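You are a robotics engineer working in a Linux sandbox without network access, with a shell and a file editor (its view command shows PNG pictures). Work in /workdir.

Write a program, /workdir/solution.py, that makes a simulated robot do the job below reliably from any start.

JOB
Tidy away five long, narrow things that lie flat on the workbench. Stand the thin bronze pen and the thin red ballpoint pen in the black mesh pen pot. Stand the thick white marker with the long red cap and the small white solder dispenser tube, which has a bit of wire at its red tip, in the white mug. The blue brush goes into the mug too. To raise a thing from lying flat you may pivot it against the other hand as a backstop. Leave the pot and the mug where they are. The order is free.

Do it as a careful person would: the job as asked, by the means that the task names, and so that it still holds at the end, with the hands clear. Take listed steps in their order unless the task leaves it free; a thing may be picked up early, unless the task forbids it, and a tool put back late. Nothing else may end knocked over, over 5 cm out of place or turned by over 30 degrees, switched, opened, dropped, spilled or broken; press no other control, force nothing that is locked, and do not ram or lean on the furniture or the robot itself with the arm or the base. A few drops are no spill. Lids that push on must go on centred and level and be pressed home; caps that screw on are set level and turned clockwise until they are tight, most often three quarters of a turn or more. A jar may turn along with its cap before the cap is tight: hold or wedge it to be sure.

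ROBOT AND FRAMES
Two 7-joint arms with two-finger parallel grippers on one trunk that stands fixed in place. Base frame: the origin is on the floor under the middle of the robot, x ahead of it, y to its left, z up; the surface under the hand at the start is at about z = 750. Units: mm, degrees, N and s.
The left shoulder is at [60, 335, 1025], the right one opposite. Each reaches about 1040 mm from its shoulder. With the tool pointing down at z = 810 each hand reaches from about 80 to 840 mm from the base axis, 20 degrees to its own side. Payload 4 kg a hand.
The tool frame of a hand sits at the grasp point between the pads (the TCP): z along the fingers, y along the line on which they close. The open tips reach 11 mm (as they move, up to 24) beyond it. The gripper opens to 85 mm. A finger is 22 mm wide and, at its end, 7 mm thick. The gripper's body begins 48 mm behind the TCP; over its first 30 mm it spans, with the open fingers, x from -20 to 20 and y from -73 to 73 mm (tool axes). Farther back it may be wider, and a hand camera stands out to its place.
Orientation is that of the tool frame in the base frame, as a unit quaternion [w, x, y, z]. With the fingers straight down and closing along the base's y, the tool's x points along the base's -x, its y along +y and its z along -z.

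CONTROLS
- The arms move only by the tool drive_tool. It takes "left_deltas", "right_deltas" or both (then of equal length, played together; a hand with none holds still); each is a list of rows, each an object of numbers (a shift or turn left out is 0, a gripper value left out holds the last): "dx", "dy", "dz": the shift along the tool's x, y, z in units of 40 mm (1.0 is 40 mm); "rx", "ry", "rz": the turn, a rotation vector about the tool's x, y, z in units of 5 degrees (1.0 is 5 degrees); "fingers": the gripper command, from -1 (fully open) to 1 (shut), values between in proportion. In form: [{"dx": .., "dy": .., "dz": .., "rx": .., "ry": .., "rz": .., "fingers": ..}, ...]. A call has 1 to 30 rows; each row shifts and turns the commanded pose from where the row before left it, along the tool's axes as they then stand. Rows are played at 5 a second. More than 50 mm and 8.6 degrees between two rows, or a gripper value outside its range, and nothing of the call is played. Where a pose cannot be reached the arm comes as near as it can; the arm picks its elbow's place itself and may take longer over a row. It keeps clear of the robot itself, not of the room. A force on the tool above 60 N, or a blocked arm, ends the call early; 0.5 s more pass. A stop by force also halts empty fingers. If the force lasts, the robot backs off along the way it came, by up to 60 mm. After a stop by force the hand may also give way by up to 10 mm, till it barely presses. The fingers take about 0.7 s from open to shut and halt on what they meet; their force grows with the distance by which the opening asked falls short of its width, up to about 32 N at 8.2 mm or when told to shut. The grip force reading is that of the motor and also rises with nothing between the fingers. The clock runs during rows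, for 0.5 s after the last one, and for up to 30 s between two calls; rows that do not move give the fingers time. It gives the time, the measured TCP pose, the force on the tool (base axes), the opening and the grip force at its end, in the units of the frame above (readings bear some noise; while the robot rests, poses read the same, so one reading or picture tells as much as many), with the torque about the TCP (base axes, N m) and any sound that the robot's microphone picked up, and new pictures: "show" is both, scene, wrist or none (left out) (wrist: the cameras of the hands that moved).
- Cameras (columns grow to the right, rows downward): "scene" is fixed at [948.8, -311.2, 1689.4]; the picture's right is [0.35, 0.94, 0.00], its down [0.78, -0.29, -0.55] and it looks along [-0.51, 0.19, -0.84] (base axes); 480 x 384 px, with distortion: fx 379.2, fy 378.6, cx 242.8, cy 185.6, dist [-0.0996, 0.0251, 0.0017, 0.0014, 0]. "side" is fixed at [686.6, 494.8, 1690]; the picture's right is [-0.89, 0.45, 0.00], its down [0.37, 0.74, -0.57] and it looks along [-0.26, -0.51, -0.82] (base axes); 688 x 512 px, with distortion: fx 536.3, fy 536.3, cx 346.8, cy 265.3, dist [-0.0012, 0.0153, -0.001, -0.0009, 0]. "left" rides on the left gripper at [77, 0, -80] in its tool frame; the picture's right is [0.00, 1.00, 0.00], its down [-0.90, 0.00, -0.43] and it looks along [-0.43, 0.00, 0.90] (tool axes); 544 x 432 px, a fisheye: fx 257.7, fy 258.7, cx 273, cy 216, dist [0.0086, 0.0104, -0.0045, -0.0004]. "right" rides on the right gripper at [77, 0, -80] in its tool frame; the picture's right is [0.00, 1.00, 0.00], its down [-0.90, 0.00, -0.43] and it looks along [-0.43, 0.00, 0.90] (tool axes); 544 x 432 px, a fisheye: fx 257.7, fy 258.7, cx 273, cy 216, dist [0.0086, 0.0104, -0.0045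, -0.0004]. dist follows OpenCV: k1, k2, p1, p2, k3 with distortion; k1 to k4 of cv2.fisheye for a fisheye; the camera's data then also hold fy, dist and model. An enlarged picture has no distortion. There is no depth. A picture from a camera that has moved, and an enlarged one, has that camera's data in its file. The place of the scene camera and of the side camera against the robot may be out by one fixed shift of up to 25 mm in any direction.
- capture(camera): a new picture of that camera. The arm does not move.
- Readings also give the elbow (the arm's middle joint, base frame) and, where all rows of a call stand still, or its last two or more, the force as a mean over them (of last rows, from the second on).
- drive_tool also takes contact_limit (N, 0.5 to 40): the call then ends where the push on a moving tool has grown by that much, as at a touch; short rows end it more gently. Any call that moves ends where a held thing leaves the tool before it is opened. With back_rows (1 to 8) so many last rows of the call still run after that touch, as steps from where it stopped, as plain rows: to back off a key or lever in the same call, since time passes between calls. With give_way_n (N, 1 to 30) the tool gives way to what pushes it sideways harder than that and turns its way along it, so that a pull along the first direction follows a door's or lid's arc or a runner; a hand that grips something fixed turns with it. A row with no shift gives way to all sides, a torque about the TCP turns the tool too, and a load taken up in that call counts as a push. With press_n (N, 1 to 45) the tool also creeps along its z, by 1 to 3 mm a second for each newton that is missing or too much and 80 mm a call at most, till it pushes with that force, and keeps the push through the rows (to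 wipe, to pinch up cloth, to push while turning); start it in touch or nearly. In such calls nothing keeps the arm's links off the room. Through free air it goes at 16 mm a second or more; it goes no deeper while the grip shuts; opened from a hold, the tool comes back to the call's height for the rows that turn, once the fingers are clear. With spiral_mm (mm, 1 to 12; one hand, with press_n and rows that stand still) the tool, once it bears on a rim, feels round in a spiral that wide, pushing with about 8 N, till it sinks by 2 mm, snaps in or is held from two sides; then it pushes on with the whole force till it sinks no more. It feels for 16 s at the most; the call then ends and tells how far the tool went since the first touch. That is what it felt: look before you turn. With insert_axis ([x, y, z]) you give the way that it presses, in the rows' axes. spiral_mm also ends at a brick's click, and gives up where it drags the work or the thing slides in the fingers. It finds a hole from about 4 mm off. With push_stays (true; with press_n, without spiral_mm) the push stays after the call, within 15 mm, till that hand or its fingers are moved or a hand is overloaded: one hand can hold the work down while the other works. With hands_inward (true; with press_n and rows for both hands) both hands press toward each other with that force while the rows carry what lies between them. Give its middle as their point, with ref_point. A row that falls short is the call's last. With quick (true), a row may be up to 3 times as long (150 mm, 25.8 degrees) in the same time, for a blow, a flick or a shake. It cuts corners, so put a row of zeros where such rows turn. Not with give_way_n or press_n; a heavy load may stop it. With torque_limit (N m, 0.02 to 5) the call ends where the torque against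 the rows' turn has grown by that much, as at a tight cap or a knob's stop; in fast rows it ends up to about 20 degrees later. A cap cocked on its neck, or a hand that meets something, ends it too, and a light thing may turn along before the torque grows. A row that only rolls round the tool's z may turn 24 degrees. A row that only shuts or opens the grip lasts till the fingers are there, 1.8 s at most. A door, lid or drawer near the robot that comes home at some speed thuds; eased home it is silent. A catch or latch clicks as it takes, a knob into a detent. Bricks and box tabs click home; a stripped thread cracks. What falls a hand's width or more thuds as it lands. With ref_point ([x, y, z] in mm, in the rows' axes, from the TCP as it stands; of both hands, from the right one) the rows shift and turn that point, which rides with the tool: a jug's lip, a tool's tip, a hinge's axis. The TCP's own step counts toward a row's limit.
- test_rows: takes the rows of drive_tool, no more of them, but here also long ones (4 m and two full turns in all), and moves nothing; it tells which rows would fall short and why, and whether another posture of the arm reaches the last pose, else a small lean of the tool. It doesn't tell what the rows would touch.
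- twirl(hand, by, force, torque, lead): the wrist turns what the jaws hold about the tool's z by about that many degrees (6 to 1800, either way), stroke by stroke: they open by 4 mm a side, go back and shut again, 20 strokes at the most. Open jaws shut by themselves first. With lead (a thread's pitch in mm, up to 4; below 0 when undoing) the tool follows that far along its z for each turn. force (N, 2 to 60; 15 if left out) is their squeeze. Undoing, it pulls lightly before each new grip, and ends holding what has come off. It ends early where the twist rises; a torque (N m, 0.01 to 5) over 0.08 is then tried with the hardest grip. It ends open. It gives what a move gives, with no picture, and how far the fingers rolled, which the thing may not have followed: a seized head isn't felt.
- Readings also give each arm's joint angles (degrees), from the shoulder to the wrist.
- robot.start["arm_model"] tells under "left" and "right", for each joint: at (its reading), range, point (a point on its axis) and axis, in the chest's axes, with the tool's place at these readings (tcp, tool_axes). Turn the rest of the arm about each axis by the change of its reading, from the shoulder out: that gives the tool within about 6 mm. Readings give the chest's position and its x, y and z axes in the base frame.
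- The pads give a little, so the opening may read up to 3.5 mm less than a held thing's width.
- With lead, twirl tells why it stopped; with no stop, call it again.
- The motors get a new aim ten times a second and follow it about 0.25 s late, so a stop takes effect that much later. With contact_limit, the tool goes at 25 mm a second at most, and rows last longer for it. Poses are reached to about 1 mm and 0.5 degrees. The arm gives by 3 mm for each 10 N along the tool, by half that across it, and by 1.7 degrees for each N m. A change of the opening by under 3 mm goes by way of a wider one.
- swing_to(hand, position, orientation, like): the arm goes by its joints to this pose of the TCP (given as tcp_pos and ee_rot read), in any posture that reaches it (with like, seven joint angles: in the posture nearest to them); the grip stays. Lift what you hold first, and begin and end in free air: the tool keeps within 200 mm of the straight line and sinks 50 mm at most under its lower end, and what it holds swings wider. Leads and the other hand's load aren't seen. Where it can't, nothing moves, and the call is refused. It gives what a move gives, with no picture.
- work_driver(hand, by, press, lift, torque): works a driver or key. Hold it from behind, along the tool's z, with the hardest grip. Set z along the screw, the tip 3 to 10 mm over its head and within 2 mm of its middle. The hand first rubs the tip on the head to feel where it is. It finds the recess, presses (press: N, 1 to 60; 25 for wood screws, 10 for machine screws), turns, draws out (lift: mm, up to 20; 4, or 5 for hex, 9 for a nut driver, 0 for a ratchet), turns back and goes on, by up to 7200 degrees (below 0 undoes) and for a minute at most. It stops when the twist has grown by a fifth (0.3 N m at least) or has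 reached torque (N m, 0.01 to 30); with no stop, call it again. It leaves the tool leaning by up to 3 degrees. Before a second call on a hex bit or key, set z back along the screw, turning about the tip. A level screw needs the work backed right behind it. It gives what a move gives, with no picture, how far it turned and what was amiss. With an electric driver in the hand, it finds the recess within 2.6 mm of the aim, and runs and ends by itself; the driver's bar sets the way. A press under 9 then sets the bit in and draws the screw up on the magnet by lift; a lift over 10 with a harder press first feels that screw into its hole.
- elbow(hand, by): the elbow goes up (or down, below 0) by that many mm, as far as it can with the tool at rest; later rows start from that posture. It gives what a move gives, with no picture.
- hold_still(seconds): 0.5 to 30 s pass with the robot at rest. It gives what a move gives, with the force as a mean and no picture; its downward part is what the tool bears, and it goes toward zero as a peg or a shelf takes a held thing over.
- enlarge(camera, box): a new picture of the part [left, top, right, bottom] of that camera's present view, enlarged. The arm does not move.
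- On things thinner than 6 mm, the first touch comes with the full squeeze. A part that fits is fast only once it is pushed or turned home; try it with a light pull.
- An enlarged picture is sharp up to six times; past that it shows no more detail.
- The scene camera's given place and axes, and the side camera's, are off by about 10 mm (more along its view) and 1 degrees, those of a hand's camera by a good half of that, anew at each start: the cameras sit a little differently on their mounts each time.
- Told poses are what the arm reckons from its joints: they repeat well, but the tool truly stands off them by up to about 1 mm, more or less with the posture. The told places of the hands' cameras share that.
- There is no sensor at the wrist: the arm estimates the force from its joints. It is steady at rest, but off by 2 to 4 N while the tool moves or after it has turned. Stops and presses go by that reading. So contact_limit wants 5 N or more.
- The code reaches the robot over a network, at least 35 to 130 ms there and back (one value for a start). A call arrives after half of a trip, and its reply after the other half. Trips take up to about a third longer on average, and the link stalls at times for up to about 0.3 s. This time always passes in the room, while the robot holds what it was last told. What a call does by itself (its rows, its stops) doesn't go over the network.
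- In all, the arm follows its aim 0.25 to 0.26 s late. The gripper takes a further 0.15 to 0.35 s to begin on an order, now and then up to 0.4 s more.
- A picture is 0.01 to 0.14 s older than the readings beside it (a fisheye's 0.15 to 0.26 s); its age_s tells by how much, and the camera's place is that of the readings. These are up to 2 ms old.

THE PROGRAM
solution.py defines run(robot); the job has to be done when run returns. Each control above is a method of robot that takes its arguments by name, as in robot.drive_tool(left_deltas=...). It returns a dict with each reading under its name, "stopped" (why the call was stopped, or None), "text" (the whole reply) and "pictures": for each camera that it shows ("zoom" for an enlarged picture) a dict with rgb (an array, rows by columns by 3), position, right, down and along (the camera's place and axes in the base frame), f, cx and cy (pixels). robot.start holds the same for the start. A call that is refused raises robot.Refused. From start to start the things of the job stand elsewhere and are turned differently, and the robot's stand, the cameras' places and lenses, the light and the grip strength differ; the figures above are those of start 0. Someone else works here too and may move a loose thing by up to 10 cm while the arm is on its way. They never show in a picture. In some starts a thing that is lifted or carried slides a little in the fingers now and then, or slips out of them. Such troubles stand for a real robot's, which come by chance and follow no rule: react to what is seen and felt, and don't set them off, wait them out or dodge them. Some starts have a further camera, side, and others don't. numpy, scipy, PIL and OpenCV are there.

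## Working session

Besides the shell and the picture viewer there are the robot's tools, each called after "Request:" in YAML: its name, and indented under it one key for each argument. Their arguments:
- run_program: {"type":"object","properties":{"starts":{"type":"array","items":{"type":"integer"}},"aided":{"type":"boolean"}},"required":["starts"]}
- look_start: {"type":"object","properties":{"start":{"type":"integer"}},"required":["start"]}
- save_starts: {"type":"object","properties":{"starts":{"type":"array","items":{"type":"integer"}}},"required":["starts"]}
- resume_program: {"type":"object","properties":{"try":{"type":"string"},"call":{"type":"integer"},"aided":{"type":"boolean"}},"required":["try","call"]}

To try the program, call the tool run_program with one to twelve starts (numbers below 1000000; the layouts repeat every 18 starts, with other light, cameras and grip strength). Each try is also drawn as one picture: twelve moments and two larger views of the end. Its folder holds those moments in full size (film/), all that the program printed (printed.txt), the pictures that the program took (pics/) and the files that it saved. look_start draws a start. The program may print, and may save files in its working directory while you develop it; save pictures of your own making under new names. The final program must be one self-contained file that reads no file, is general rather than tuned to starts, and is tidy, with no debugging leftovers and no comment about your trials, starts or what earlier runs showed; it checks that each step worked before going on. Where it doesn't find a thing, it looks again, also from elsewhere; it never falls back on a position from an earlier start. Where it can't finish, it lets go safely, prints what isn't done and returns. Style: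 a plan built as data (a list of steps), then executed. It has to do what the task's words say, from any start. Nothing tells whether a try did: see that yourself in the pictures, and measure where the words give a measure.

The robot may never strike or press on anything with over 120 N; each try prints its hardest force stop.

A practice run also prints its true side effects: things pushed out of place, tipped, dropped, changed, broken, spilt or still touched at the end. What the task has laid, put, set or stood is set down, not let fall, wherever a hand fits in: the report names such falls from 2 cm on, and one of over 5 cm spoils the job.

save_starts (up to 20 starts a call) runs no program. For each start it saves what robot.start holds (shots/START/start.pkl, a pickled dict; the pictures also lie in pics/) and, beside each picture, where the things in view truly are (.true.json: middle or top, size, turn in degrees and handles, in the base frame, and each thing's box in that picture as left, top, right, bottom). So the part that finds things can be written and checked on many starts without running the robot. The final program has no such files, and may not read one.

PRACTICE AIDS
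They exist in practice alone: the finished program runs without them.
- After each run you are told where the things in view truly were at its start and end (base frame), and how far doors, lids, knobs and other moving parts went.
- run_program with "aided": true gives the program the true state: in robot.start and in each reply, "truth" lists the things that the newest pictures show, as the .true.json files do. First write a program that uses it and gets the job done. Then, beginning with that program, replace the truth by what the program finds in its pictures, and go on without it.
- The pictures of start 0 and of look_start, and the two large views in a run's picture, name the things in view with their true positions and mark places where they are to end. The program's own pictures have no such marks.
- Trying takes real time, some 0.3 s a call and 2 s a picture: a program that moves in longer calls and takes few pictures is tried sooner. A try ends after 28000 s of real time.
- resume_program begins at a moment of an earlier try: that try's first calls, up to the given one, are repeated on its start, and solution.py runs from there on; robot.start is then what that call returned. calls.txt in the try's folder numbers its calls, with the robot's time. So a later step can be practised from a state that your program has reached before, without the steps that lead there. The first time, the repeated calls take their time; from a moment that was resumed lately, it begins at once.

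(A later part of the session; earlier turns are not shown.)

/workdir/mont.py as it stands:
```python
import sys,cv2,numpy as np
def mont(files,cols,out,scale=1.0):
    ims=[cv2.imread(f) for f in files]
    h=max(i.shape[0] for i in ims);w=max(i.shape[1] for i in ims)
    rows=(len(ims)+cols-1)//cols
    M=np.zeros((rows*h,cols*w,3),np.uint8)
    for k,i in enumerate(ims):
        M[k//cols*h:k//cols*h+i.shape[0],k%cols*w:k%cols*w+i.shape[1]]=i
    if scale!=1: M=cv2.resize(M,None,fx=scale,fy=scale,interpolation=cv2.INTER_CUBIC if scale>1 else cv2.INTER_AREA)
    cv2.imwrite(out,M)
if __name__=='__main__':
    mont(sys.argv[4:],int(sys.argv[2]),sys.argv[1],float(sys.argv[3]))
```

```bash
cd /workdir; cat src/e_hands.py src/f_job.py
```

```text
# ---------------------------------------------------------------- moving the hands

class Hands:
    """Drives the arms, and keeps the last readings and the commanded poses."""

    def __init__(self, robot):
        self.robot, self.state = robot, robot.start
        self.arms = {hand: Arm(robot.start, hand) for hand in SIDE}
        self.aim = {hand: self.measured(hand) for hand in SIDE}

    def call(self, control, **arguments):
        try:
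            return getattr(self.robot, control)(**arguments)
        except self.robot.Refused as refusal:
            raise Trouble(f"{control} was refused: {refusal}") from None

    def measured(self, hand):
        turn = Rotation.from_quat(np.roll(self.state[f"{hand}_ee_rot"], -1))
        return np.array(self.state[f"{hand}_tcp_pos"]), turn.as_matrix()

    def pose(self, hand, near=0.0):
        """The commanded pose, with its azimuth within half a turn of `near`."""
        p, axes = self.aim[hand]
        azimuth = near + wrap(azimuth_of(axes[:, 1]) + 90 - near)
        return Pose(p, azimuth, np.degrees(np.arctan2(axes[:, 2] @ heading(azimuth), -axes[2, 2])))

    def joints(self, hand):
        return np.array(self.state[f"{hand}_joint angles"])

    def opening(self, hand):
        return self.state[f"{hand}_opening"]

    def drive(self, hand, poses, step=36.0, turn=7.5, **options):
        """Go through the poses on straight legs; return why the arm stopped short, if it did."""
        path = path_through([self.pose(hand, near=poses[0].azimuth), *poses], step, turn)
        for first in range(0, len(path), 30):
            (p, axes), rows = self.aim[hand], []
            for pose in path[first:first + 30]:
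                shift = (pose.p - p) @ axes / 40
                spin = Rotation.from_matrix(axes.T @ pose.axes).as_rotvec(degrees=True) / 5
                rows.append(dict(zip(("dx", "dy", "dz", "rx", "ry", "rz"), map(float, [*shift, *spin]))))
                p, axes = pose.p, pose.axes
            self.state = self.call("drive_tool", **{f"{hand}_deltas": rows}, **options)
            reached = self.measured(hand)
            short = np.linalg.norm(reached[0] - p) > 6 or np.abs(reached[1] - axes).max() > 0.06
            stopped = self.state["stopped"] or ("the arm fell short" if short else None)
            self.aim[hand] = reached if stopped else (p, axes)
            if stopped:
                return stopped
        return None

    def go(self, hand, *poses, **options):
        stopped = self.drive(hand, poses, **options)
        if stopped:
            raise Trouble(f"the {hand} hand did not get there: {stopped}")

    def feel_down(self, hand, pose, near):
        """Go slowly to a pose below; return whether the hand came that near to it. The force is only an
        estimate, so an early touch has to be felt twice at the same place."""
        before = np.inf
        while True:
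            self.drive(hand, [pose], step=5, contact_limit=6)
            left = np.linalg.norm(self.pose(hand).p - pose.p)
            if left < near or left > before - 6:
                return left < near
            before = left

    def fingers(self, hand, opening):
        self.state = self.call("drive_tool", **{f"{hand}_deltas": [{"fingers": float(np.clip(1 - opening / 42.5, -1, 1))}]})

    def swing(self, hand, q):
        """Go to a posture by the joints, on a straight line in joint space."""
        arm, first = self.arms[hand], self.joints(hand)
        count = int(np.ceil(np.abs(q - first).max() / 70 + 1e-6))
        for u in np.arange(1, count + 1) / count:
            stop = first + (q - first) * u
            p, axes, joints, _ = arm.forward(stop)
            self.state = self.call("swing_to", hand=hand, position=p.tolist(), like=stop.tolist(),
                                   orientation=np.roll(Rotation.from_matrix(axes).as_quat(), 1).tolist())
            self.aim[hand] = (p, axes)
            if self.state["stopped"] or np.linalg.norm(arm.forward(self.joints(hand))[2][3] - joints[3]) > 120:
                self.aim[hand] = self.measured(hand)
                raise Trouble(f"the {hand} arm did not swing as planned: {self.state['stopped'] or 'its elbow is elsewhere'}")

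    def picture(self, hand, box=None):
        """A picture of a hand's camera or of a part of its view, placed by the arm's own readings."""
        if box is None:
            self.state = self.call("hold_still", seconds=0.5)
            picture = self.call("capture", camera=hand)["pictures"][hand]
        else:
            picture = self.call("enlarge", camera=hand, box=box)["pictures"]["zoom"]
        p, axes = self.measured(hand)
        return {**picture, "position": p + axes @ CAMERA, "tcp": p, "tool": axes, "opening": self.opening(hand)}


# ---------------------------------------------------------------- the job

class Job:
    """The steps of the plan, and what they need."""

    def __init__(self, robot):
        self.hands, self.world = Hands(robot), World()
        self.planner = Planner(self.hands.arms, self.world)
        self.mounts = {}    # hand -> the correction of its camera's place
        self.hand = "right"  # the one at work; the other is parked
        self.hold = None    # what it holds
        self.trail = []     # the poses that it has come through since it gripped that
        self.unseen = set()  # things that were let go in a cup but not seen there
        self.in_doubt = True  # whether the bench has to be looked over before going on

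    # ---- getting about

    def travel(self, hand, pose, posture=None):
        """Take an empty hand to a pose by way of the cruising height."""
        hands = self.hands
        postures = hands.arms[hand].postures(pose, near=hands.joints(hand)) if posture is None else [posture]
        up, stops, high = self.planner.transfer(hand, hands.pose(hand), hands.joints(hand), pose, postures)
        if np.linalg.norm(up.p - hands.pose(hand).p) > 1:
            hands.go(hand, up)
        for stop in stops:
            hands.swing(hand, stop)
        if high is not pose:
            hands.go(hand, pose)

    def park(self, hand):
        pose = Pose(np.array([280.0, 600 * SIDE[hand], 1100]), -30 * SIDE[hand], 0)
        if np.linalg.norm(self.hands.pose(hand).p - pose.p) > 20:
            self.travel(hand, pose)

    def work_with(self, hand):
        self.park("left" if hand == "right" else "right")
        self.hand = hand

    # ---- looking

    def look(self, box=None):
        return View(self.hands.picture(self.hand, box), self.mounts.get(self.hand, np.zeros(6)))

    def tour(self, viewpoints):
        """Views over the bench from both hands. A hand's first views also calibrate its camera."""
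        views = []
        for hand in sorted(SIDE, key=lambda hand: hand != self.hand):
            self.work_with(hand)
            taken = []
            for x, y, azimuth, tilt in viewpoints[hand]:
                try:
                    self.travel(hand, Pose(np.array([x, y, CRUISE + 20]), azimuth, tilt))
                except Trouble as trouble:
                    print(f"Looking from where the hand is: {trouble}")
                if self.hands.opening(hand) < 80:
                    self.hands.fingers(hand, 85)
                taken.append(self.look())
            if hand not in self.mounts:
                self.mounts[hand] = calibrate(taken)
            views += [View(view.picture, self.mounts[hand]) for view in taken]
        return views

    def spot(self, views, name):
        """Note where the views show a cup, or a thing lying on the bench; return whether they do."""
        world = self.world
        if name in CUPS:
            score, centre = find_cup(views, name)
            if score < CUPS[name].evident:
                return False
            world.place_cup(name, centre)
            world.handles[name] = find_handle(views, name, centre)
        else:
            others = [thing for other, thing in world.things.items() if other != name]
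            fits = (fit for kind in (*KINDS.values(), *ROLLED) if kind.name == name for fit in find_lying(views, kind, others))
            thing = next((thing for score, thing in fits if world.is_evident(score, thing)), None)
            if thing is None:
                return False
            world.things[name] = thing
            world.inside.pop(name, None)
            self.unseen.discard(name)
        return True

    def survey(self):
        """Find the cups and all that isn't known to be in them, looking again from elsewhere for what is missing."""
        world, views = self.world, []
        missing = list(CUPS) + [name for name in KINDS if name not in world.inside or name in self.unseen]
        world.things = {name: world.things[name] for name in world.inside}
        for viewpoints in TOURS:
            views += self.tour(viewpoints)
            missing = [name for name in missing if not self.spot(views, name)]
            if not missing:
                break
        world.chart(views)
        self.in_doubt = False

    def inspect(self, cup, views=(), lost=None):
        """Look into a cup from three sides, and note how its things stand; a `lost` thing may have fallen in."""
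        world, hand, views = self.world, self.hand, list(views)
        arm, centre = self.hands.arms[hand], world.cups[cup]
        for side in (0, 120, 240):
            eye = centre + 45 * heading(side) + (BENCH + 320) * UP
            poses = [Pose(eye, azimuth, tilt).placed(CAMERA, eye)
                     for azimuth, tilt in product((self.hands.pose(hand).azimuth, azimuth_of(eye - arm.shoulder)), (3, 18, 32))]
            for pose in islice(filter(arm.postures, poses), 1):
                self.travel(hand, pose)
                whole = self.look()
                corner = np.clip(whole.project(centre + (BENCH + 75) * UP) - 85, 0, np.array(whole.rgb.shape[1::-1]) - 170)
                views += [whole, self.look(box=[int(value) for value in (*corner, *(corner + 170))])]
        score, centre = fit_cup(views, cup, centre)
        if score > CUPS[cup].evident:
            world.place_cup(cup, centre)
        for name in [name for name in KINDS if world.inside.get(name) == cup or name == lost]:
            tops = (1, -1) if name == lost else (np.sign(world.things[name].axis[2]),)
            score, thing = max((fit_standing(views, name, cup, world.cups[cup], top) for top in tops), key=itemgetter(0))
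            if score > CUPS[cup].filled * (1.4 if name == lost else 1):
                world.things[name], world.inside[name] = thing, cup
                views = [view.without(thing) for view in views]
                self.unseen.discard(name)
            elif name != lost:
                self.unseen.add(name)

    def confirm(self, pick, views):
        """The pick, set right by close views of its thing; it has to be there in the last of them."""
        hold, known = pick.hold, self.world.things[pick.hold.thing.name]
        seen = fit_lying(views, fit_lying(views, known)[1])[1]
        if likeness(views[-1:], seen) < known.kind.evident[1] or np.linalg.norm(seen.spine - known.spine, axis=1).max() > 16:
            raise Trouble(f"the {known.name} is not where it was")
        self.world.things[known.name] = seen
        better = self.planner.pick_at(seen, hold.hand, hold.place, hold.top, pick.pose.tilt, pick.offset)
        return replace(better, pose=turned_to(pick.pose, better.pose)[0])

    # ---- handling

    def check_grip(self):
        thing = self.hold.thing
        if not 4 < self.hands.opening(self.hand) < thing.kind.width + 7:
            raise Trouble(f"the {thing.name} is not in the fingers")

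    def take(self, pick):
        """Grip a lying thing."""
        hands, hand, name = self.hands, pick.hold.hand, pick.hold.thing.name
        self.work_with(hand)
        hands.fingers(hand, pick.hold.thing.kind.open_width)
        self.travel(hand, pick.hover, pick.posture)
        above = self.look()
        pick = self.confirm(pick, [above])
        hands.go(hand, pick.hover, pick.pose.shifted(28 * UP), step=12, contact_limit=10)
        pick = self.confirm(pick, [above, self.look()])
        hands.go(hand, pick.pose.shifted(24 * UP))
        if not hands.feel_down(hand, pick.pose, 4.5):
            raise Trouble(f"the fingers met something beside the {name}")
        hands.fingers(hand, 0)
        self.trail = [hands.pose(hand, near=pick.pose.azimuth)]
        self.hold = replace(pick.hold, thing=held_in(self.trail[0], self.world.things[name]))
        self.check_grip()

    def bring(self, route):
        for pose in route:
            for leg in path_through([self.trail[-1], pose], 700, 130):
                self.hands.go(self.hand, leg)
                self.trail.append(leg)
                self.check_grip()

    def lay_down(self, pose):
        """Lower the held thing onto the bench, and let go."""
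        laid = self.hold.seen_from(pose)
        self.hands.feel_down(self.hand, pose, 4.5)
        self.hands.fingers(self.hand, laid.kind.open_width)
        self.world.things[laid.name], self.hold = lying(laid.kind, *laid.centre[:2], azimuth_of(laid.axis)), None
        self.hands.go(self.hand, pose.shifted(HOVER))

    def lower_into(self, cup):
        """Turn the thing that has just been gripped upright and lower it to the cup's floor, in a free lane."""
        hands, planner, hand = self.hands, self.planner, self.hand
        gripped, blocked, end = self.hold.thing, [], None
        pattern = edges_along(self.look(), gripped)
        self.bring([self.trail[0].shifted(HOVER)])
        for _ in range(7):
            downs = planner.set_downs(self.hold, cup, blocked, keep=end and end.azimuth)
            start, q = self.trail[-1], hands.joints(hand)
            way = planner.carry(self.hold, start, q, downs, margin=4) or planner.carry(self.hold, start, q, downs, margin=1)
            if not way:
                break
            poses, end = way
            self.bring(planner.safest(self.hold, q, poses, in_and_out(end), cup)[1:])
            view, planned = self.look(), self.hold
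            score, held = fit_held(view, pattern, gripped, planned.place)
            if score < 0.4:
                raise Trouble(f"the {gripped.name} has slipped too far")
            self.hold = replace(planned, thing=held)
            score, centre = fit_cup([view], cup, self.world.cups[cup])
            if score < CUPS[cup].evident:
                raise Trouble(f"the {cup} is not where it was")
            shift = self.world.place_cup(cup, centre)
            if np.linalg.norm(self.hold.foot - planned.foot) > 4 or np.linalg.norm(shift) > 6:
                continue
            end = end.shifted(shift)
            self.bring([end.shifted(APPROACH)])
            down = hands.feel_down(hand, end, BENCH + CUPS[cup].floor + 15 - end.to_base(self.hold.foot)[2])
            self.check_grip()
            if down:
                return
            blocked.append(hands.pose(hand).to_base(self.hold.foot))
            hands.go(hand, self.trail[-1], step=15)
        raise Trouble(f"there is no way into the {cup} for the {gripped.name}")

    def let_go_in(self, cup):
        hands, hand, name = self.hands, self.hand, self.hold.thing.name
        pose = hands.pose(hand)
        hands.fingers(hand, self.hold.thing.kind.release_width)
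        self.world.things[name], self.world.inside[name], self.hold = self.hold.seen_from(pose), cup, None
        self.unseen.add(name)
        hands.go(hand, *withdrawal(pose), step=15)

    def free_hand(self):
        """After trouble: take what is still held back the way it came, open the fingers and rise off the bench."""
        hands, hand = self.hands, self.hand
        if self.hold and hands.opening(hand) > 1.5:
            for pose in self.trail[:0:-1]:
                hands.drive(hand, [pose])
            self.lay_down(self.trail[0])
        if self.hold:
            hands.fingers(hand, self.hold.thing.kind.release_width)
            self.hold = None
        if hands.pose(hand).p[2] < BENCH + 120:
            hands.drive(hand, [hands.pose(hand).at_height(BENCH + 130)], step=15)

    def recover(self):
        if self.in_doubt:
            self.free_hand()
            self.survey()

    # ---- the steps

    def stand(self, name, cup):
        """Stand a thing in a cup, first laying it elsewhere if it is hard to get at."""
        world, planner = self.world, self.planner
        for _ in range(9):
            self.recover()
            if name not in world.things and cup in world.cups:
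                self.inspect(cup, lost=name)
            if name in world.inside:
                return
            if name not in world.things or cup not in world.cups:
                raise Trouble(f"the {name if cup in world.cups else cup} was not found")
            pick = planner.standing(world.things[name], cup)
            aside = None if pick and pick.cost < 30 else planner.relaying(world.things[name], cup, pick.cost - 10 if pick else np.inf)
            if not pick and not aside:
                raise Trouble(f"there is no way to get at the {name}")
            try:
                if aside:
                    pick, route, end = aside
                    self.take(pick)
                    self.bring(route)
                    self.lay_down(end)
                else:
                    self.take(pick)
                    self.lower_into(cup)
                    self.let_go_in(cup)
                    self.inspect(cup, [self.look()])
                    self.in_doubt = name in self.unseen
            except Trouble as trouble:
                print(f"Trying again: {trouble}")
                planner.failed.append(pick.pose)
                self.in_doubt = True

    def check(self):
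        """Look into both cups once more; whatever isn't seen there is looked for on the bench."""
        self.recover()
        for cup in self.world.cups:
            self.inspect(cup)
        if self.unseen or len(self.world.inside) < len(KINDS):
            self.survey()

    def report(self):
        for name in KINDS:
            if name not in self.world.inside:
                print(f"Not done: the {name} is not put away.")
            elif name in self.unseen:
                print(f"Not sure: the {name} was let go in the {self.world.inside[name]}, but could not be seen there.")
            else:
                print(f"Done: the {name} stands in the {self.world.inside[name]}.")


def run(robot):
    job = Job(robot)
    for step, *arguments in PLAN:
        try:
            getattr(job, step)(*arguments)
        except Trouble as trouble:
            print(f"The step {(step, *arguments)} broke off: {trouble}")
    job.report()
```

```bash
cd /workdir; for s in 101 104 106 108; do echo == $s; tail -24 runs/016_start$s/calls.txt | awk '{printf "%s:%s:%s  ", $1,$2,$4} END {print ""}'; ls -la --time-style=full-iso runs/016_start$s | tail -n +2; ls -la --time-style=full-iso runs/016_start$s/pics | tail -4; done; for d in runs/016_*; do echo $d $(stat -c %y $d/calls.txt) $(wc -l < $d/calls.txt) $(ls $d/pics | wc -l); done
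```

```text
== 101
235:480.1:drive_tool  236:485.7:drive_tool  237:487.5:drive_tool  238:488.6:hold_still  239:488.6:capture  240:490.4:drive_tool  241:497.0:drive_tool  242:497.8:drive_tool  243:499.0:drive_tool  244:501.6:drive_tool  245:502.6:hold_still  246:502.7:capture  247:505.8:swing_to  248:506.9:hold_still  249:507.0:capture  250:507.1:enlarge  251:508.8:swing_to  252:509.9:hold_still  253:510.0:capture  254:510.1:enlarge  255:511.8:swing_to  256:512.9:hold_still  257:513.0:capture  258:513.0:enlarge  
drwxr-xr-x  4 agent agent    4096 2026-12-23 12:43:13.284845738 +0000 .
drwxr-xr-x 60 agent agent    4096 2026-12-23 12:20:16.036845738 +0000 ..
-rw-r--r--  1 agent agent    5472 1970-01-01 00:00:00.000000000 +0000 calls.txt
drwxr-xr-x  2 agent agent    4096 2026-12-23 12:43:09.564845738 +0000 film
-rw-r--r--  1 agent agent 1734451 1970-01-01 00:00:00.000000000 +0000 film.png
drwxr-xr-x  2 agent agent    4096 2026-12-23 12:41:31.789919696 +0000 pics
-rw-r--r--  1 agent agent      96 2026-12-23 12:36:46.668845738 +0000 printed.txt
-rw-r--r--  1 agent agent   74527 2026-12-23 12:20:11.898609029 +0000 solution.py
-rw-r--r-- 1 agent agent    278 1970-01-01 00:00:00.000000000 +0000 293_left.json
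-rw-r--r-- 1 agent agent 397282 1970-01-01 00:00:00.000000000 +0000 293_left.png
-rw-r--r-- 1 agent agent    201 1970-01-01 00:00:00.000000000 +0000 294_zoom.json
-rw-r--r-- 1 agent agent 441272 1970-01-01 00:00:00.000000000 +0000 294_zoom.png
== 104
223:479.4:capture  224:481.1:drive_tool  225:486.3:drive_tool  226:490.7:drive_tool  227:492.1:hold_still  228:492.5:capture  229:495.6:drive_tool  230:502.6:drive_tool  231:505.4:drive_tool  232:508.3:drive_tool  233:509.8:hold_still  234:510.2:capture  235:514.0:swing_to  236:515.5:hold_still  237:515.9:capture  238:516.6:enlarge  239:519.0:swing_to  240:520.4:hold_still  241:520.8:capture  242:521.4:enlarge  243:523.4:swing_to  244:524.9:hold_still  245:525.4:capture  246:526.0:enlarge  
drwxr-xr-x  4 agent agent    4096 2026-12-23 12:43:40.488845738 +0000 .
drwxr-xr-x 60 agent agent    4096 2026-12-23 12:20:16.036845738 +0000 ..
-rw-r--r--  1 agent agent    5207 1970-01-01 00:00:00.000000000 +0000 calls.txt
drwxr-xr-x  2 agent agent    4096 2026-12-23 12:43:37.040845738 +0000 film
-rw-r--r--  1 agent agent 1641093 1970-01-01 00:00:00.000000000 +0000 film.png
drwxr-xr-x  2 agent agent    4096 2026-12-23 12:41:32.600845738 +0000 pics
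-rw-r--r--  1 agent agent      48 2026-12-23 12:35:39.620845738 +0000 printed.txt
-rw-r--r--  1 agent agent   74527 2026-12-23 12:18:14.679527542 +0000 solution.py
-rw-r--r-- 1 agent agent    275 1970-01-01 00:00:00.000000000 +0000 281_left.json
-rw-r--r-- 1 agent agent 335815 1970-01-01 00:00:00.000000000 +0000 281_left.png
-rw-r--r-- 1 agent agent    198 1970-01-01 00:00:00.000000000 +0000 282_zoom.json
-rw-r--r-- 1 agent agent 376042 1970-01-01 00:00:00.000000000 +0000 282_zoom.png
== 106
136:271.7:drive_tool  137:274.1:drive_tool  138:275.2:hold_still  139:275.4:capture  140:277.6:drive_tool  141:284.2:drive_tool  142:285.4:drive_tool  143:288.2:drive_tool  144:289.3:hold_still  145:289.4:capture  146:292.5:swing_to  147:295.6:swing_to  148:298.6:swing_to  149:299.7:hold_still  150:299.8:capture  151:299.9:enlarge  152:301.5:swing_to  153:302.6:hold_still  154:302.7:capture  155:302.9:enlarge  156:304.4:swing_to  157:305.5:hold_still  158:305.6:capture  159:305.7:enlarge  
drwxr-xr-x  4 agent agent    4096 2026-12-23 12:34:38.192845738 +0000 .
drwxr-xr-x 60 agent agent    4096 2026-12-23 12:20:16.036845738 +0000 ..
-rw-r--r--  1 agent agent    3317 1970-01-01 00:00:00.000000000 +0000 calls.txt
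drwxr-xr-x  2 agent agent    4096 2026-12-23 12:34:36.672845738 +0000 film
-rw-r--r--  1 agent agent 1609261 1970-01-01 00:00:00.000000000 +0000 film.png
drwxr-xr-x  2 agent agent    4096 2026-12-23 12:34:13.080845738 +0000 pics
-rw-r--r--  1 agent agent       0 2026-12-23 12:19:12.220845738 +0000 printed.txt
-rw-r--r--  1 agent agent   74527 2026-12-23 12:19:11.475336026 +0000 solution.py
-rw-r--r-- 1 agent agent    277 1970-01-01 00:00:00.000000000 +0000 186_left.json
-rw-r--r-- 1 agent agent 391099 1970-01-01 00:00:00.000000000 +0000 186_left.png
-rw-r--r-- 1 agent agent    200 1970-01-01 00:00:00.000000000 +0000 187_zoom.json
-rw-r--r-- 1 agent agent 459296 1970-01-01 00:00:00.000000000 +0000 187_zoom.png
== 108
240:492.2:capture  241:493.4:drive_tool  242:496.4:drive_tool  243:499.1:drive_tool  244:500.2:hold_still  245:500.2:capture  246:502.6:drive_tool  247:509.1:drive_tool  248:510.6:drive_tool  249:513.1:drive_tool  250:514.2:hold_still  251:514.2:capture  252:517.0:swing_to  253:518.1:hold_still  254:518.1:capture  255:518.3:enlarge  256:520.2:swing_to  257:521.3:hold_still  258:521.4:capture  259:521.4:enlarge  260:522.9:swing_to  261:523.9:hold_still  262:524.0:capture  263:524.0:enlarge  
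drwxr-xr-x  4 agent agent    4096 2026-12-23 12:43:21.708845738 +0000 .
drwxr-xr-x 60 agent agent    4096 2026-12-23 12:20:16.036845738 +0000 ..
-rw-r--r--  1 agent agent    5582 1970-01-01 00:00:00.000000000 +0000 calls.txt
drwxr-xr-x  2 agent agent    4096 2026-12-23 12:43:16.896845738 +0000 film
-rw-r--r--  1 agent agent 1662686 1970-01-01 00:00:00.000000000 +0000 film.png
drwxr-xr-x  2 agent agent    4096 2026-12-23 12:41:34.648775615 +0000 pics
-rw-r--r--  1 agent agent      50 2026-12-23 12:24:56.048845738 +0000 printed.txt
-rw-r--r--  1 agent agent   74527 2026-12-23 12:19:12.018618286 +0000 solution.py
-rw-r--r-- 1 agent agent    272 1970-01-01 00:00:00.000000000 +0000 298_left.json
-rw-r--r-- 1 agent agent 341158 1970-01-01 00:00:00.000000000 +0000 298_left.png
-rw-r--r-- 1 agent agent    195 1970-01-01 00:00:00.000000000 +0000 299_zoom.json
-rw-r--r-- 1 agent agent 411792 1970-01-01 00:00:00.000000000 +0000 299_zoom.png
runs/016_start101 1970-01-01 00:00:00.000000000 +0000 258 132
runs/016_start103 1970-01-01 00:00:00.000000000 +0000 489 250
runs/016_start104 1970-01-01 00:00:00.000000000 +0000 246 134
runs/016_start106 1970-01-01 00:00:00.000000000 +0000 159 92
runs/016_start107 1970-01-01 00:00:00.000000000 +0000 306 168
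runs/016_start108 1970-01-01 00:00:00.000000000 +0000 263 136
runs/016_start109 1970-01-01 00:00:00.000000000 +0000 340 190
runs/016_start110 1970-01-01 00:00:00.000000000 +0000 342 182
runs/016_start113 1970-01-01 00:00:00.000000000 +0000 376 196
runs/016_start114 1970-01-01 00:00:00.000000000 +0000 303 168
runs/016_start115 1970-01-01 00:00:00.000000000 +0000 268 160
runs/016_start116 1970-01-01 00:00:00.000000000 +0000 305 168
```

```bash
cd /workdir; cat dev/wrap.py; cat dev/lib.py; cat dev/t44.py; free -m; nproc
```

```text
# ======== dev wrapper: logs only, never feeds truth to the job
import pickle,time,sys,traceback
NAMES={"solder tube":"solder wire dispenser","marker":"marker pen","brush":"antistatic brush","red pen":"pen","bronze pen":"bronze pen","mug":"mug","pot":"pen pot"}
LOG=[]; TR={}; JOB=[]
np.set_printoptions(suppress=True,precision=1,linewidth=200)
def T(): return f"[{JOB[0].hands.state['t']:.0f}]"
_call=Hands.call
def call(s,control,**k):
    r=_call(s,control,**k); TR['n']=TR.get('n',0)+1
    if r.get('pictures'): TR['truth']=[t for t in r.get('truth',[]) if t['name'] in NAMES.values()]
    if r.get('stopped'):
        h=JOB[0].hand; st=str(r['stopped']); rows=len(k.get(h+'_deltas',[]))
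        if not (f'row {rows} ' in st and 'as much as was asked' in st): print('   STOP',T(),'call',TR['n'],'rows',rows,st.replace('the force on the tool changed by as much as was asked; the commanded pose now lies on','touch').replace('stopped in ','')[:70],'F',JOB[0].hands.state[h+'_wrist_force'],r[h+'_wrist_force'])
    if 'sound' in r.get('text','').lower() or 'thud' in r.get('text',''): print('   SOUND',T(),[l for l in r['text'].split('\n') if 'ound' in l or 'thud' in l])
    return r
Hands.call=call
def tr(n):
    for t in TR.get('truth',[]):
        if t['name']==NAMES[n]: return t
def terr(n,c):
    t=tr(n)
    if not t: return ''
    u=np.array(t['centre'])
    if n=='mug': u=u-19*heading(t['yaw'])
    return (c-u)[:2 if n in CUPS else 3]
_look=Job.look
def look(s,box=None):
    v=_look(s,box); f=sys._getframe(1); tag=f.f_code.co_name.replace('take','confirm')
    LOG.append(dict(tag=tag,cam=s.hand,pic=v.picture,truth=TR.get('truth',[]),mount=s.mounts.get(s.hand),inside=dict(s.world.inside),call=TR['n'],
        things={k:(t.centre,t.axis) for k,t in s.world.things.items()},cups=dict(s.world.cups),joints=s.hands.joints(s.hand),name=TR.get('name'),
        hold=s.hold and (s.hold.thing.centre,s.hold.thing.axis,s.hold.place,s.hold.top)))
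    return v
Job.look=look
def wrapf(name,show):
    f=globals()[name]
    def g(*a,**k):
        r=f(*a,**k); who=sys._getframe(1).f_code.co_name
        if who in('spot','inspect','lower_into') or name in('fit_standing','find_lying'): show(who,r,*a)
        return r
    globals()[name]=g
wrapf('find_lying',lambda w,R,v,k,o:[print(f'   find {k.name} {r[0]:.2f} h{k.height}',r[1].centre[:2],round(azimuth_of(r[1].axis)),terr(k.name,r[1].centre)) for r in R[:1]])
wrapf('find_cup',lambda w,r,v,n:print(f'   find {n} {r[0]:.2f}',r[1][:2],terr(n,r[1])))
_cf=Job.confirm
def cf(s,p,V):
    k=s.world.things[p.hold.thing.name]; t=fit_lying(V,fit_lying(V,k)[1])[1]
    print(f'   confirm {likeness(V[-1:],t):.2f} by {np.linalg.norm(k.spine-t.spine,axis=1).max():.1f}',terr(t.name,t.centre)); return _cf(s,p,V)
Job.confirm=cf
wrapf('fit_cup',lambda w,r,v,n,c:print(f'   {w} {n} {r[0]:.2f}',(r[1]-c)[:2],terr(n,r[1])))
wrapf('fit_standing',lambda w,r,v,n,*a:print(f'      in {n} {r[0]:.2f} lean {np.degrees(np.arccos(abs(r[1].axis[2]))):.0f}',terr(n,r[1].centre)))
wrapf('fit_held',lambda w,r,v,p,g,pl:print(f'   held {r[0]:.2f} slide {(r[1].at(pl)-g.at(pl))@g.axis:.0f} turn {np.degrees(np.arcsin(r[1].axis@np.cross([0,1,0],g.axis))):.1f} open {v.picture["opening"]}',terr(g.name,v.from_tool(r[1].centre))))
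_take=Job.take
def take(s,p):
    TR['name']=p.hold.thing.name; print(T(),'call',TR['n'],'TAKE',p.hold.thing.name,p.hold.hand,'place',round(p.hold.place),'off',p.offset,'top',p.hold.top,'tilt',p.pose.tilt,'az',round(p.pose.azimuth),'cost',round(p.cost)); _take(s,p); print('   grip',s.hands.opening(s.hand),'z',s.trail[0].p[2].round(1))
Job.take=take
_fd=Hands.feel_down
def fd(s,h,pose,force):
    j=JOB[0]
    if sys._getframe(1).f_code.co_name=='lower_into':
        n=j.hold.thing.name; cup=[c for st,*c in PLAN if c and c[0]==n][0][1]; R=j.world.rings(without=n); sp=j.hold.seen_from(pose).spine
        print('   down az',round(pose.azimuth),'lean',round(pose.tilt-j.hold.upright_tilt),'foot',(pose.to_base(j.hold.foot)-j.world.cups[cup]).round(),'lane',(gaps(sp,R)-j.hold.thing.kind.radii).min().round(1),'hand',round(gap(pose.to_base(hand_points(j.hold.thing.kind.release_width)),R),1))
    r=_fd(s,h,pose,force)
    left=np.linalg.norm(s.pose(h).p-pose.p)
    if left>3.5: print('   left',round(left,1),r)
    return r
Hands.feel_down=fd
_ld=Job.lay_down
def ld(s,pose): print(T(),'LAY',pose.p,round(pose.azimuth)); _ld(s,pose)
Job.lay_down=ld
_init=Job.__init__
def init(s,r): _init(s,r); JOB.append(s)
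Job.__init__=init
_run=run
def run(robot):
    try: _run(robot); print('END',T(),'calls',TR['n'],'cpu',round(time.process_time()))
    except Exception: print(traceback.format_exc())
    finally:
        pickle.dump(LOG,open('log.pkl','wb')); print(' '*3000)
import pickle,sys,glob,time,os,json
for f in ('src/a_head.py','src/b_arm.py','src/b_see.py','src/c_world.py','src/d_plan.py','src/e_hands.py','src/f_job.py','dev/truthworld.py'): exec(compile(open(f).read(),f,'exec'))
np.set_printoptions(suppress=True,precision=1,linewidth=190)
def logs(pat):
    for f in sorted(glob.glob(pat+'/log.pkl'),key=lambda f:(f[:8],int(f.split('start')[1].split('/')[0].split('_')[0]))):
        L=pickle.load(open(f,'rb'))
        if 'aim' in L[0]:
            M=pickle.load(open(f.replace('log.pkl','mount.pkl'),'rb')); L=[e for e in L if e['cam'] in SIDE]
            for e in L:
                st=e['state']; cam=e['cam']; p,R=np.array(st[cam+'_tcp_pos']),Rotation.from_quat(np.roll(st[cam+'_ee_rot'],-1)).as_matrix()
                e['pic'].update(position=p+R@CAMERA,tcp=p,tool=R,opening=st[cam+'_opening']); e['tag']={'survey':'tour'}.get(e['tag'],e['tag'])
        else:
            M={e['cam']:e['mount'] for e in L if e['mount'] is not None}
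        for e in L: e['view']=View(e['pic'],M.get(e['cam'],np.zeros(6)))
        yield f[5:-8],L
class TW:
    def __init__(s,T): s.cups={};s.things={};s.inside={}; from_truth(s,T)
def err(t,u): d=t.centre-u.centre; return np.array([d@u.axis,d@np.cross(UP,u.axis),wrap(azimuth_of(t.axis)-azimuth_of(u.axis))]).round(1)
def strip(v,t,k=2):
    side=unit(np.cross(t.axis,t.centre-v.position)); U,V=np.meshgrid(np.arange(-85,85,1/k),np.arange(-20,20,1/k))
    return v.sample(v.rgb,t.at(U)+V[...,None]*side)[...,::-1].copy()
def label(im,s): cv2.putText(im,s,(2,11),0,.42,(0,0,0),3); cv2.putText(im,s,(2,11),0,.42,(0,255,255),1); return im
def grid(ims,cols,out='v/a.png'):
    ims=ims+[ims[0]*0]*(-len(ims)%cols); cv2.imwrite(out,np.vstack([np.hstack(ims[i:i+cols]) for i in range(0,len(ims),cols)]))
def world_of(L,n=6):
    S=[e for e in L if e['tag']=='tour'][:n]; T=sum((e['truth'] for e in S),[]); w=World(); from_truth(w,T); w.handles={'mug':[t['yaw'] for t in T if t['name']=='mug'][0]}
    w.chart([e['view'] for e in S]); return w
ST=pickle.load(open('shots/0/start.pkl','rb'))
def world_at(L,i):
    """the job's own world at log entry i"""
    e=L[i]; w=World(); T=[j for j in range(i) if L[j]['tag']=='tour']; last=[T[-1]]
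    while last[0]-1 in T: last.insert(0,last[0]-1)
    nxt=L[last[-1]+1]
    w.cups=dict(nxt['cups']); w.things={k:Thing(KINDS[k],*v) for k,v in nxt['things'].items()}; w.inside=dict(nxt['inside'])
    V=[L[j]['view'] for j in last]; w.handles={c:find_handle(V,c,w.cups[c]) for c in w.cups}; w.chart(V)
    w.cups=dict(e['cups']); w.things={k:Thing(KINDS[k],*v) for k,v in e['things'].items()}; w.inside=dict(e['inside'])
    return w
def pose_of(e):
    p,A=e['pic']['tcp'],e['pic']['tool']; az=azimuth_of(A[:,1])+90
    return Pose(p,wrap(az),np.degrees(np.arctan2(A[:,2]@heading(az),-A[2,2])))
def hold_of(e): c,a,pl,top=e['hold']; return Hold(e['cam'],Thing(KINDS[e['name']],c,a),pl,top)
def arms_of(name):
    st=pickle.load(open('shots/%d/start.pkl'%(int(name.split('start')[1].split('_')[0])%18),'rb')); return {h:Arm(st,h) for h in SIDE}
import sys,glob,cv2,numpy as np
rows=[]
for d in sorted(glob.glob(sys.argv[1])):
    Z=sorted(f for f in glob.glob(d+'/pics/*.png') if 'zoom' in f)[-6:]
    ims=[cv2.resize(cv2.imread(f),(230,230),interpolation=cv2.INTER_AREA) for f in Z]; ims+=[ims[0]*0]*(6-len(ims))
    r=np.hstack(ims); cv2.putText(r,d[5:],(2,12),0,.5,(0,0,0),3); cv2.putText(r,d[5:],(2,12),0,.5,(0,255,255),1); rows.append(r)
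cv2.imwrite('v/a.png',np.vstack(rows))
               total        used        free      shared  buff/cache   available
Mem:            3984         339        3665          13         204        3645
Swap:              0           0           0
2
```

View /workdir/runs/016_start103/film.png

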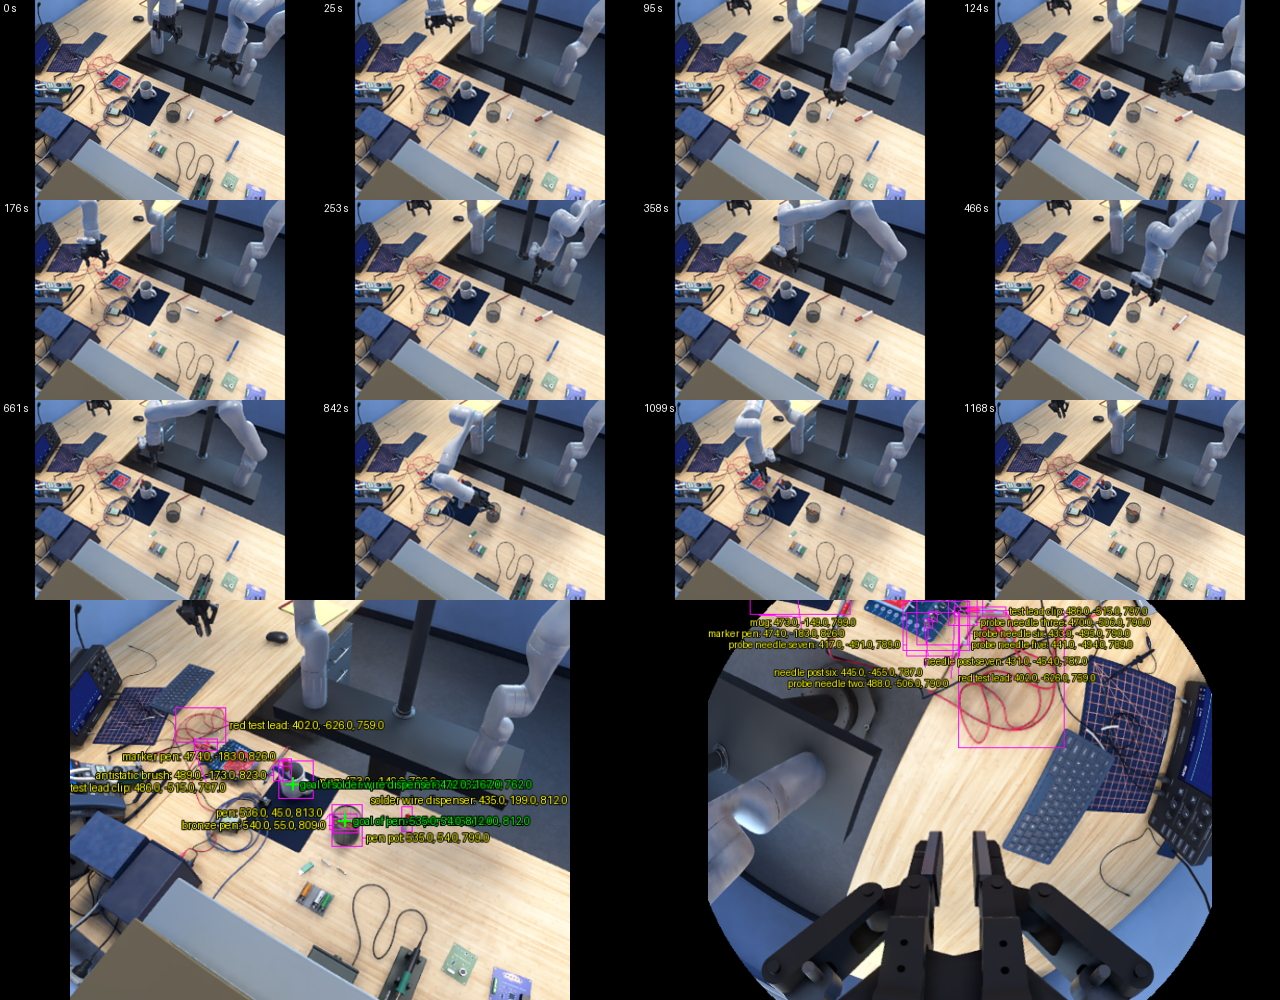

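```bash
cd /workdir; cat runs/016_start103/printed.txt; awk '{printf "%s:%s:%s  ", $1,$2,substr($4,1,2)} END {print ""}' runs/016_start103/calls.txt | cut -c1-3800; ls runs/016_start103/pics | grep png | tr '\n' ' '
```

```text
Trying again: the solder tube is not in the fingers
Trying again: the solder tube is not in the fingers
Trying again: the left hand did not get there: stopped in row 1 (left hand): the held thing left the tool; the commanded pose is now the measured one
Trying again: the bronze pen is not in the fingers
Done: the marker stands in the mug.
Done: the brush stands in the mug.
Done: the solder tube stands in the mug.
Done: the red pen stands in the pot.
Done: the bronze pen stands in the pot.
1:3.7:sw  2:7.2:sw  3:11.1:sw  4:12.2:ho  5:12.3:ca  6:14.8:sw  7:15.9:ho  8:15.9:ca  9:19.8:sw  10:20.9:ho  11:21.0:ca  12:25.4:sw  13:28.6:sw  14:32.2:sw  15:35.4:sw  16:36.5:ho  17:36.5:ca  18:38.8:sw  19:40.0:ho  20:40.1:ca  21:43.1:sw  22:46.0:sw  23:47.1:ho  24:47.2:ca  25:49.2:sw  26:50.3:ho  27:50.4:ca  28:82.0:dr  29:85.4:sw  30:88.8:sw  31:92.1:sw  32:93.5:dr  33:94.5:ho  34:94.6:ca  35:99.2:dr  36:100.3:ho  37:100.4:ca  38:101.5:dr  39:103.0:dr  40:104.4:dr  41:105.4:dr  42:108.6:dr  43:111.0:dr  44:112.2:dr  45:113.3:dr  46:116.8:dr  47:118.4:dr  48:121.1:sw  49:123.8:sw  50:125.2:dr  51:126.2:ho  52:126.3:ca  53:130.3:dr  54:131.4:ho  55:131.5:ca  56:132.5:dr  57:134.1:dr  58:135.5:dr  59:136.6:ho  60:136.6:ca  61:138.0:dr  62:139.4:dr  63:140.9:dr  64:144.9:sw  65:146.5:dr  66:147.6:ho  67:147.6:ca  68:150.4:sw  69:151.5:ho  70:151.6:ca  71:154.6:sw  72:157.5:sw  73:158.6:ho  74:158.7:ca  75:160.8:sw  76:161.8:ho  77:161.9:ca  78:164.9:sw  79:167.8:sw  80:170.2:sw  81:172.2:sw  82:173.2:ho  83:173.3:ca  84:175.9:sw  85:177.0:ho  86:177.1:ca  87:180.9:sw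  88:182.0:ho  89:182.1:ca  90:215.3:sw  91:218.5:sw  92:219.9:dr  93:222.5:sw  94:226.4:sw  95:227.9:dr  96:229.0:ho  97:229.1:ca  98:233.1:dr  99:234.2:ho  100:234.3:ca  101:235.8:dr  102:237.4:dr  103:238.8:dr  104:239.9:ho  105:240.0:ca  106:241.3:dr  107:242.1:dr  108:243.2:dr  109:244.3:dr  110:245.8:dr  111:246.6:dr  112:248.1:dr  113:250.8:sw  114:252.4:dr  115:253.4:ho  116:253.5:ca  117:255.8:sw  118:256.9:ho  119:257.0:ca  120:259.9:sw  121:262.9:sw  122:264.0:ho  123:264.1:ca  124:266.2:sw  125:267.3:ho  126:267.3:ca  127:270.5:sw  128:272.6:sw  129:274.9:sw  130:277.1:sw  131:279.0:sw  132:280.1:ho  133:280.2:ca  134:282.7:sw  135:283.8:ho  136:283.9:ca  137:287.7:sw  138:288.8:ho  139:288.9:ca  140:292.6:sw  141:294.0:ho  142:294.4:ca  143:298.0:sw  144:301.6:sw  145:303.0:ho  146:303.4:ca  147:306.6:sw  148:308.0:ho  149:308.3:ca  150:312.6:sw  151:316.7:sw  152:321.0:sw  153:325.0:sw  154:326.4:ho  155:326.8:ca  156:330.0:sw  157:333.0:sw  158:334.3:ho  159:335.1:ca  160:339.8:sw  161:341.2:ho  162:341.6:ca  163:357.8:sw  164:359.5:ho  165:359.9:ca  166:360.4:en  167:362.5:sw  168:363.9:ho  169:364.2:ca  170:364.7:en  171:366.9:sw  172:368.3:ho  173:368.8:ca  174:369.3:en  175:398.7:dr  176:402.7:sw  177:406.4:sw  178:408.1:dr  179:409.6:ho  180:410.1:ca  181:415.0:dr  182:416.3:ho  183:416.7:ca  184:418.0:dr  185:419.9:dr  186:422.1:dr  187:423.4:ho  188:423.8:ca  189:425.4:dr  190:427.6:dr  191:429.2:dr  192:431.1:dr  193:434.8:sw  194:438.6:sw  195:442.4:sw  196:446.9:sw  197:448.8:dr  198:450.2:ho  199:450.6:ca  200:453.5:sw  201:454.8:ho  202:455.2:ca  203:458.5:sw  204:461.8:sw  205:463.2:ho  206:463.6:ca  207:466.2:sw  208:468.4:ho  209:468.8:ca  210:472.4:sw  211:476.4:sw  212:480.2:sw  213:483.9:sw  214:485.3:ho  215:485.7:ca  216:489.1:sw  217:490.5:ho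  218:490.9:ca  219:495.3:sw  220:496.9:ho  221:497.8:ca  222:531.3:sw  223:535.2:sw  224:538.4:sw  225:540.7:dr  226:545.2:sw  227:549.5:sw  228:553.8:sw  229:557.9:sw  230:559.9:dr  231:562.0:ho  232:562.6:ca  233:567.6:dr  234:569.2:ho  235:569.7:ca  236:572.2:dr  237:574.7:dr  238:576.4:dr  239:577.8:ho  240:578.4:ca  241:580.1:dr  242:586.6:dr  243:588.5:dr  244:590.0:ho  245:590.8:ca  246:594.9:dr  247:602.0:dr  248:603.7:dr  249:606.9:dr  250:608.3:ho  251:608.8:ca  252:613.0:sw  253:616.8:sw  254:618.3:ho  255:618.8:ca  256:619.5:en  257:622.0:sw  258:623.6:ho  259:624.1:ca  260:624.7:en  261:627.1:sw  262:628.6:ho  263:629.1:ca  264:629.6:en  265:660.8:dr  266:665.4:sw  267:669.5:sw  268:671.2:dr  269:672.6:ho  270:673.0:ca  271:677.7:dr  272:679.1:ho  273:679.6:ca  274:681.1:dr  275:683.1:dr  276:684.8:dr  277:686.2:ho  278:686.5:ca  279:688.2:dr  280:692.9:dr  281:696.5:dr  282:698.3:h
000_left.png 000_right.png 000_scene.png 000_side.png 006_right.png 010_right.png 014_right.png 022_left.png 026_left.png 031_left.png 034_left.png 044_left.png 048_left.png 066_left.png 070_left.png 075_left.png 084_left.png 087_left.png 092_left.png 095_left.png 102_right.png 106_right.png 109_right.png 119_left.png 122_left.png 127_left.png 140_left.png 143_left.png 147_left.png 151_left.png 158_right.png 162_right.png 165_right.png 168_right.png 173_right.png 176_right.png 183_left.png 188_left.png 191_left.png 195_left.png 196_zoom.png 199_left.png 200_zoom.png 203_left.png 204_zoom.png 211_left.png 214_left.png 220_left.png 232_left.png 235_left.png 239_left.png 243_left.png 249_right.png 252_right.png 256_right.png 269_left.png 272_left.png 277_left.png 283_left.png 289_left.png 293_left.png 294_zoom.png 298_left.png 299_zoom.png 302_left.png 303_zoom.png 310_left.png 313_left.png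 318_left.png 324_left.png 331_left.png 335_left.png 336_zoom.png 339_left.png 340_zoom.png 343_left.png 344_zoom.png 350_left.png 353_left.png 373_right.png 376_right.png 381_right.png 386_right.png 393_right.png 396_right.png 397_zoom.png 400_right.png 401_zoom.png 404_right.png 405_zoom.png 410_right.png 414_right.png 429_right.png 432_right.png 437_right.png 445_right.png 448_right.png 451_right.png 459_left.png 462_left.png 467_left.png 470_left.png 479_right.png 482_right.png 487_right.png 493_right.png 499_right.png 502_right.png 503_zoom.png 506_right.png 507_zoom.png 510_right.png 511_zoom.png 515_right.png 516_zoom.png 519_right.png 520_zoom.png 523_right.png 524_zoom.png 527_right.png 528_zoom.png 531_right.png 532_zoom.png 535_right.png 536_zoom.png 
```

```bash
cd /workdir; P=runs/016_start103/pics; python mont.py v/a.png 3 1 $P/122_left.png $P/127_left.png $P/140_left.png $P/143_left.png $P/151_left.png $P/183_left.png $P/335_left.png $P/336_zoom.png $P/340_zoom.png
```

```text
(no output)
```

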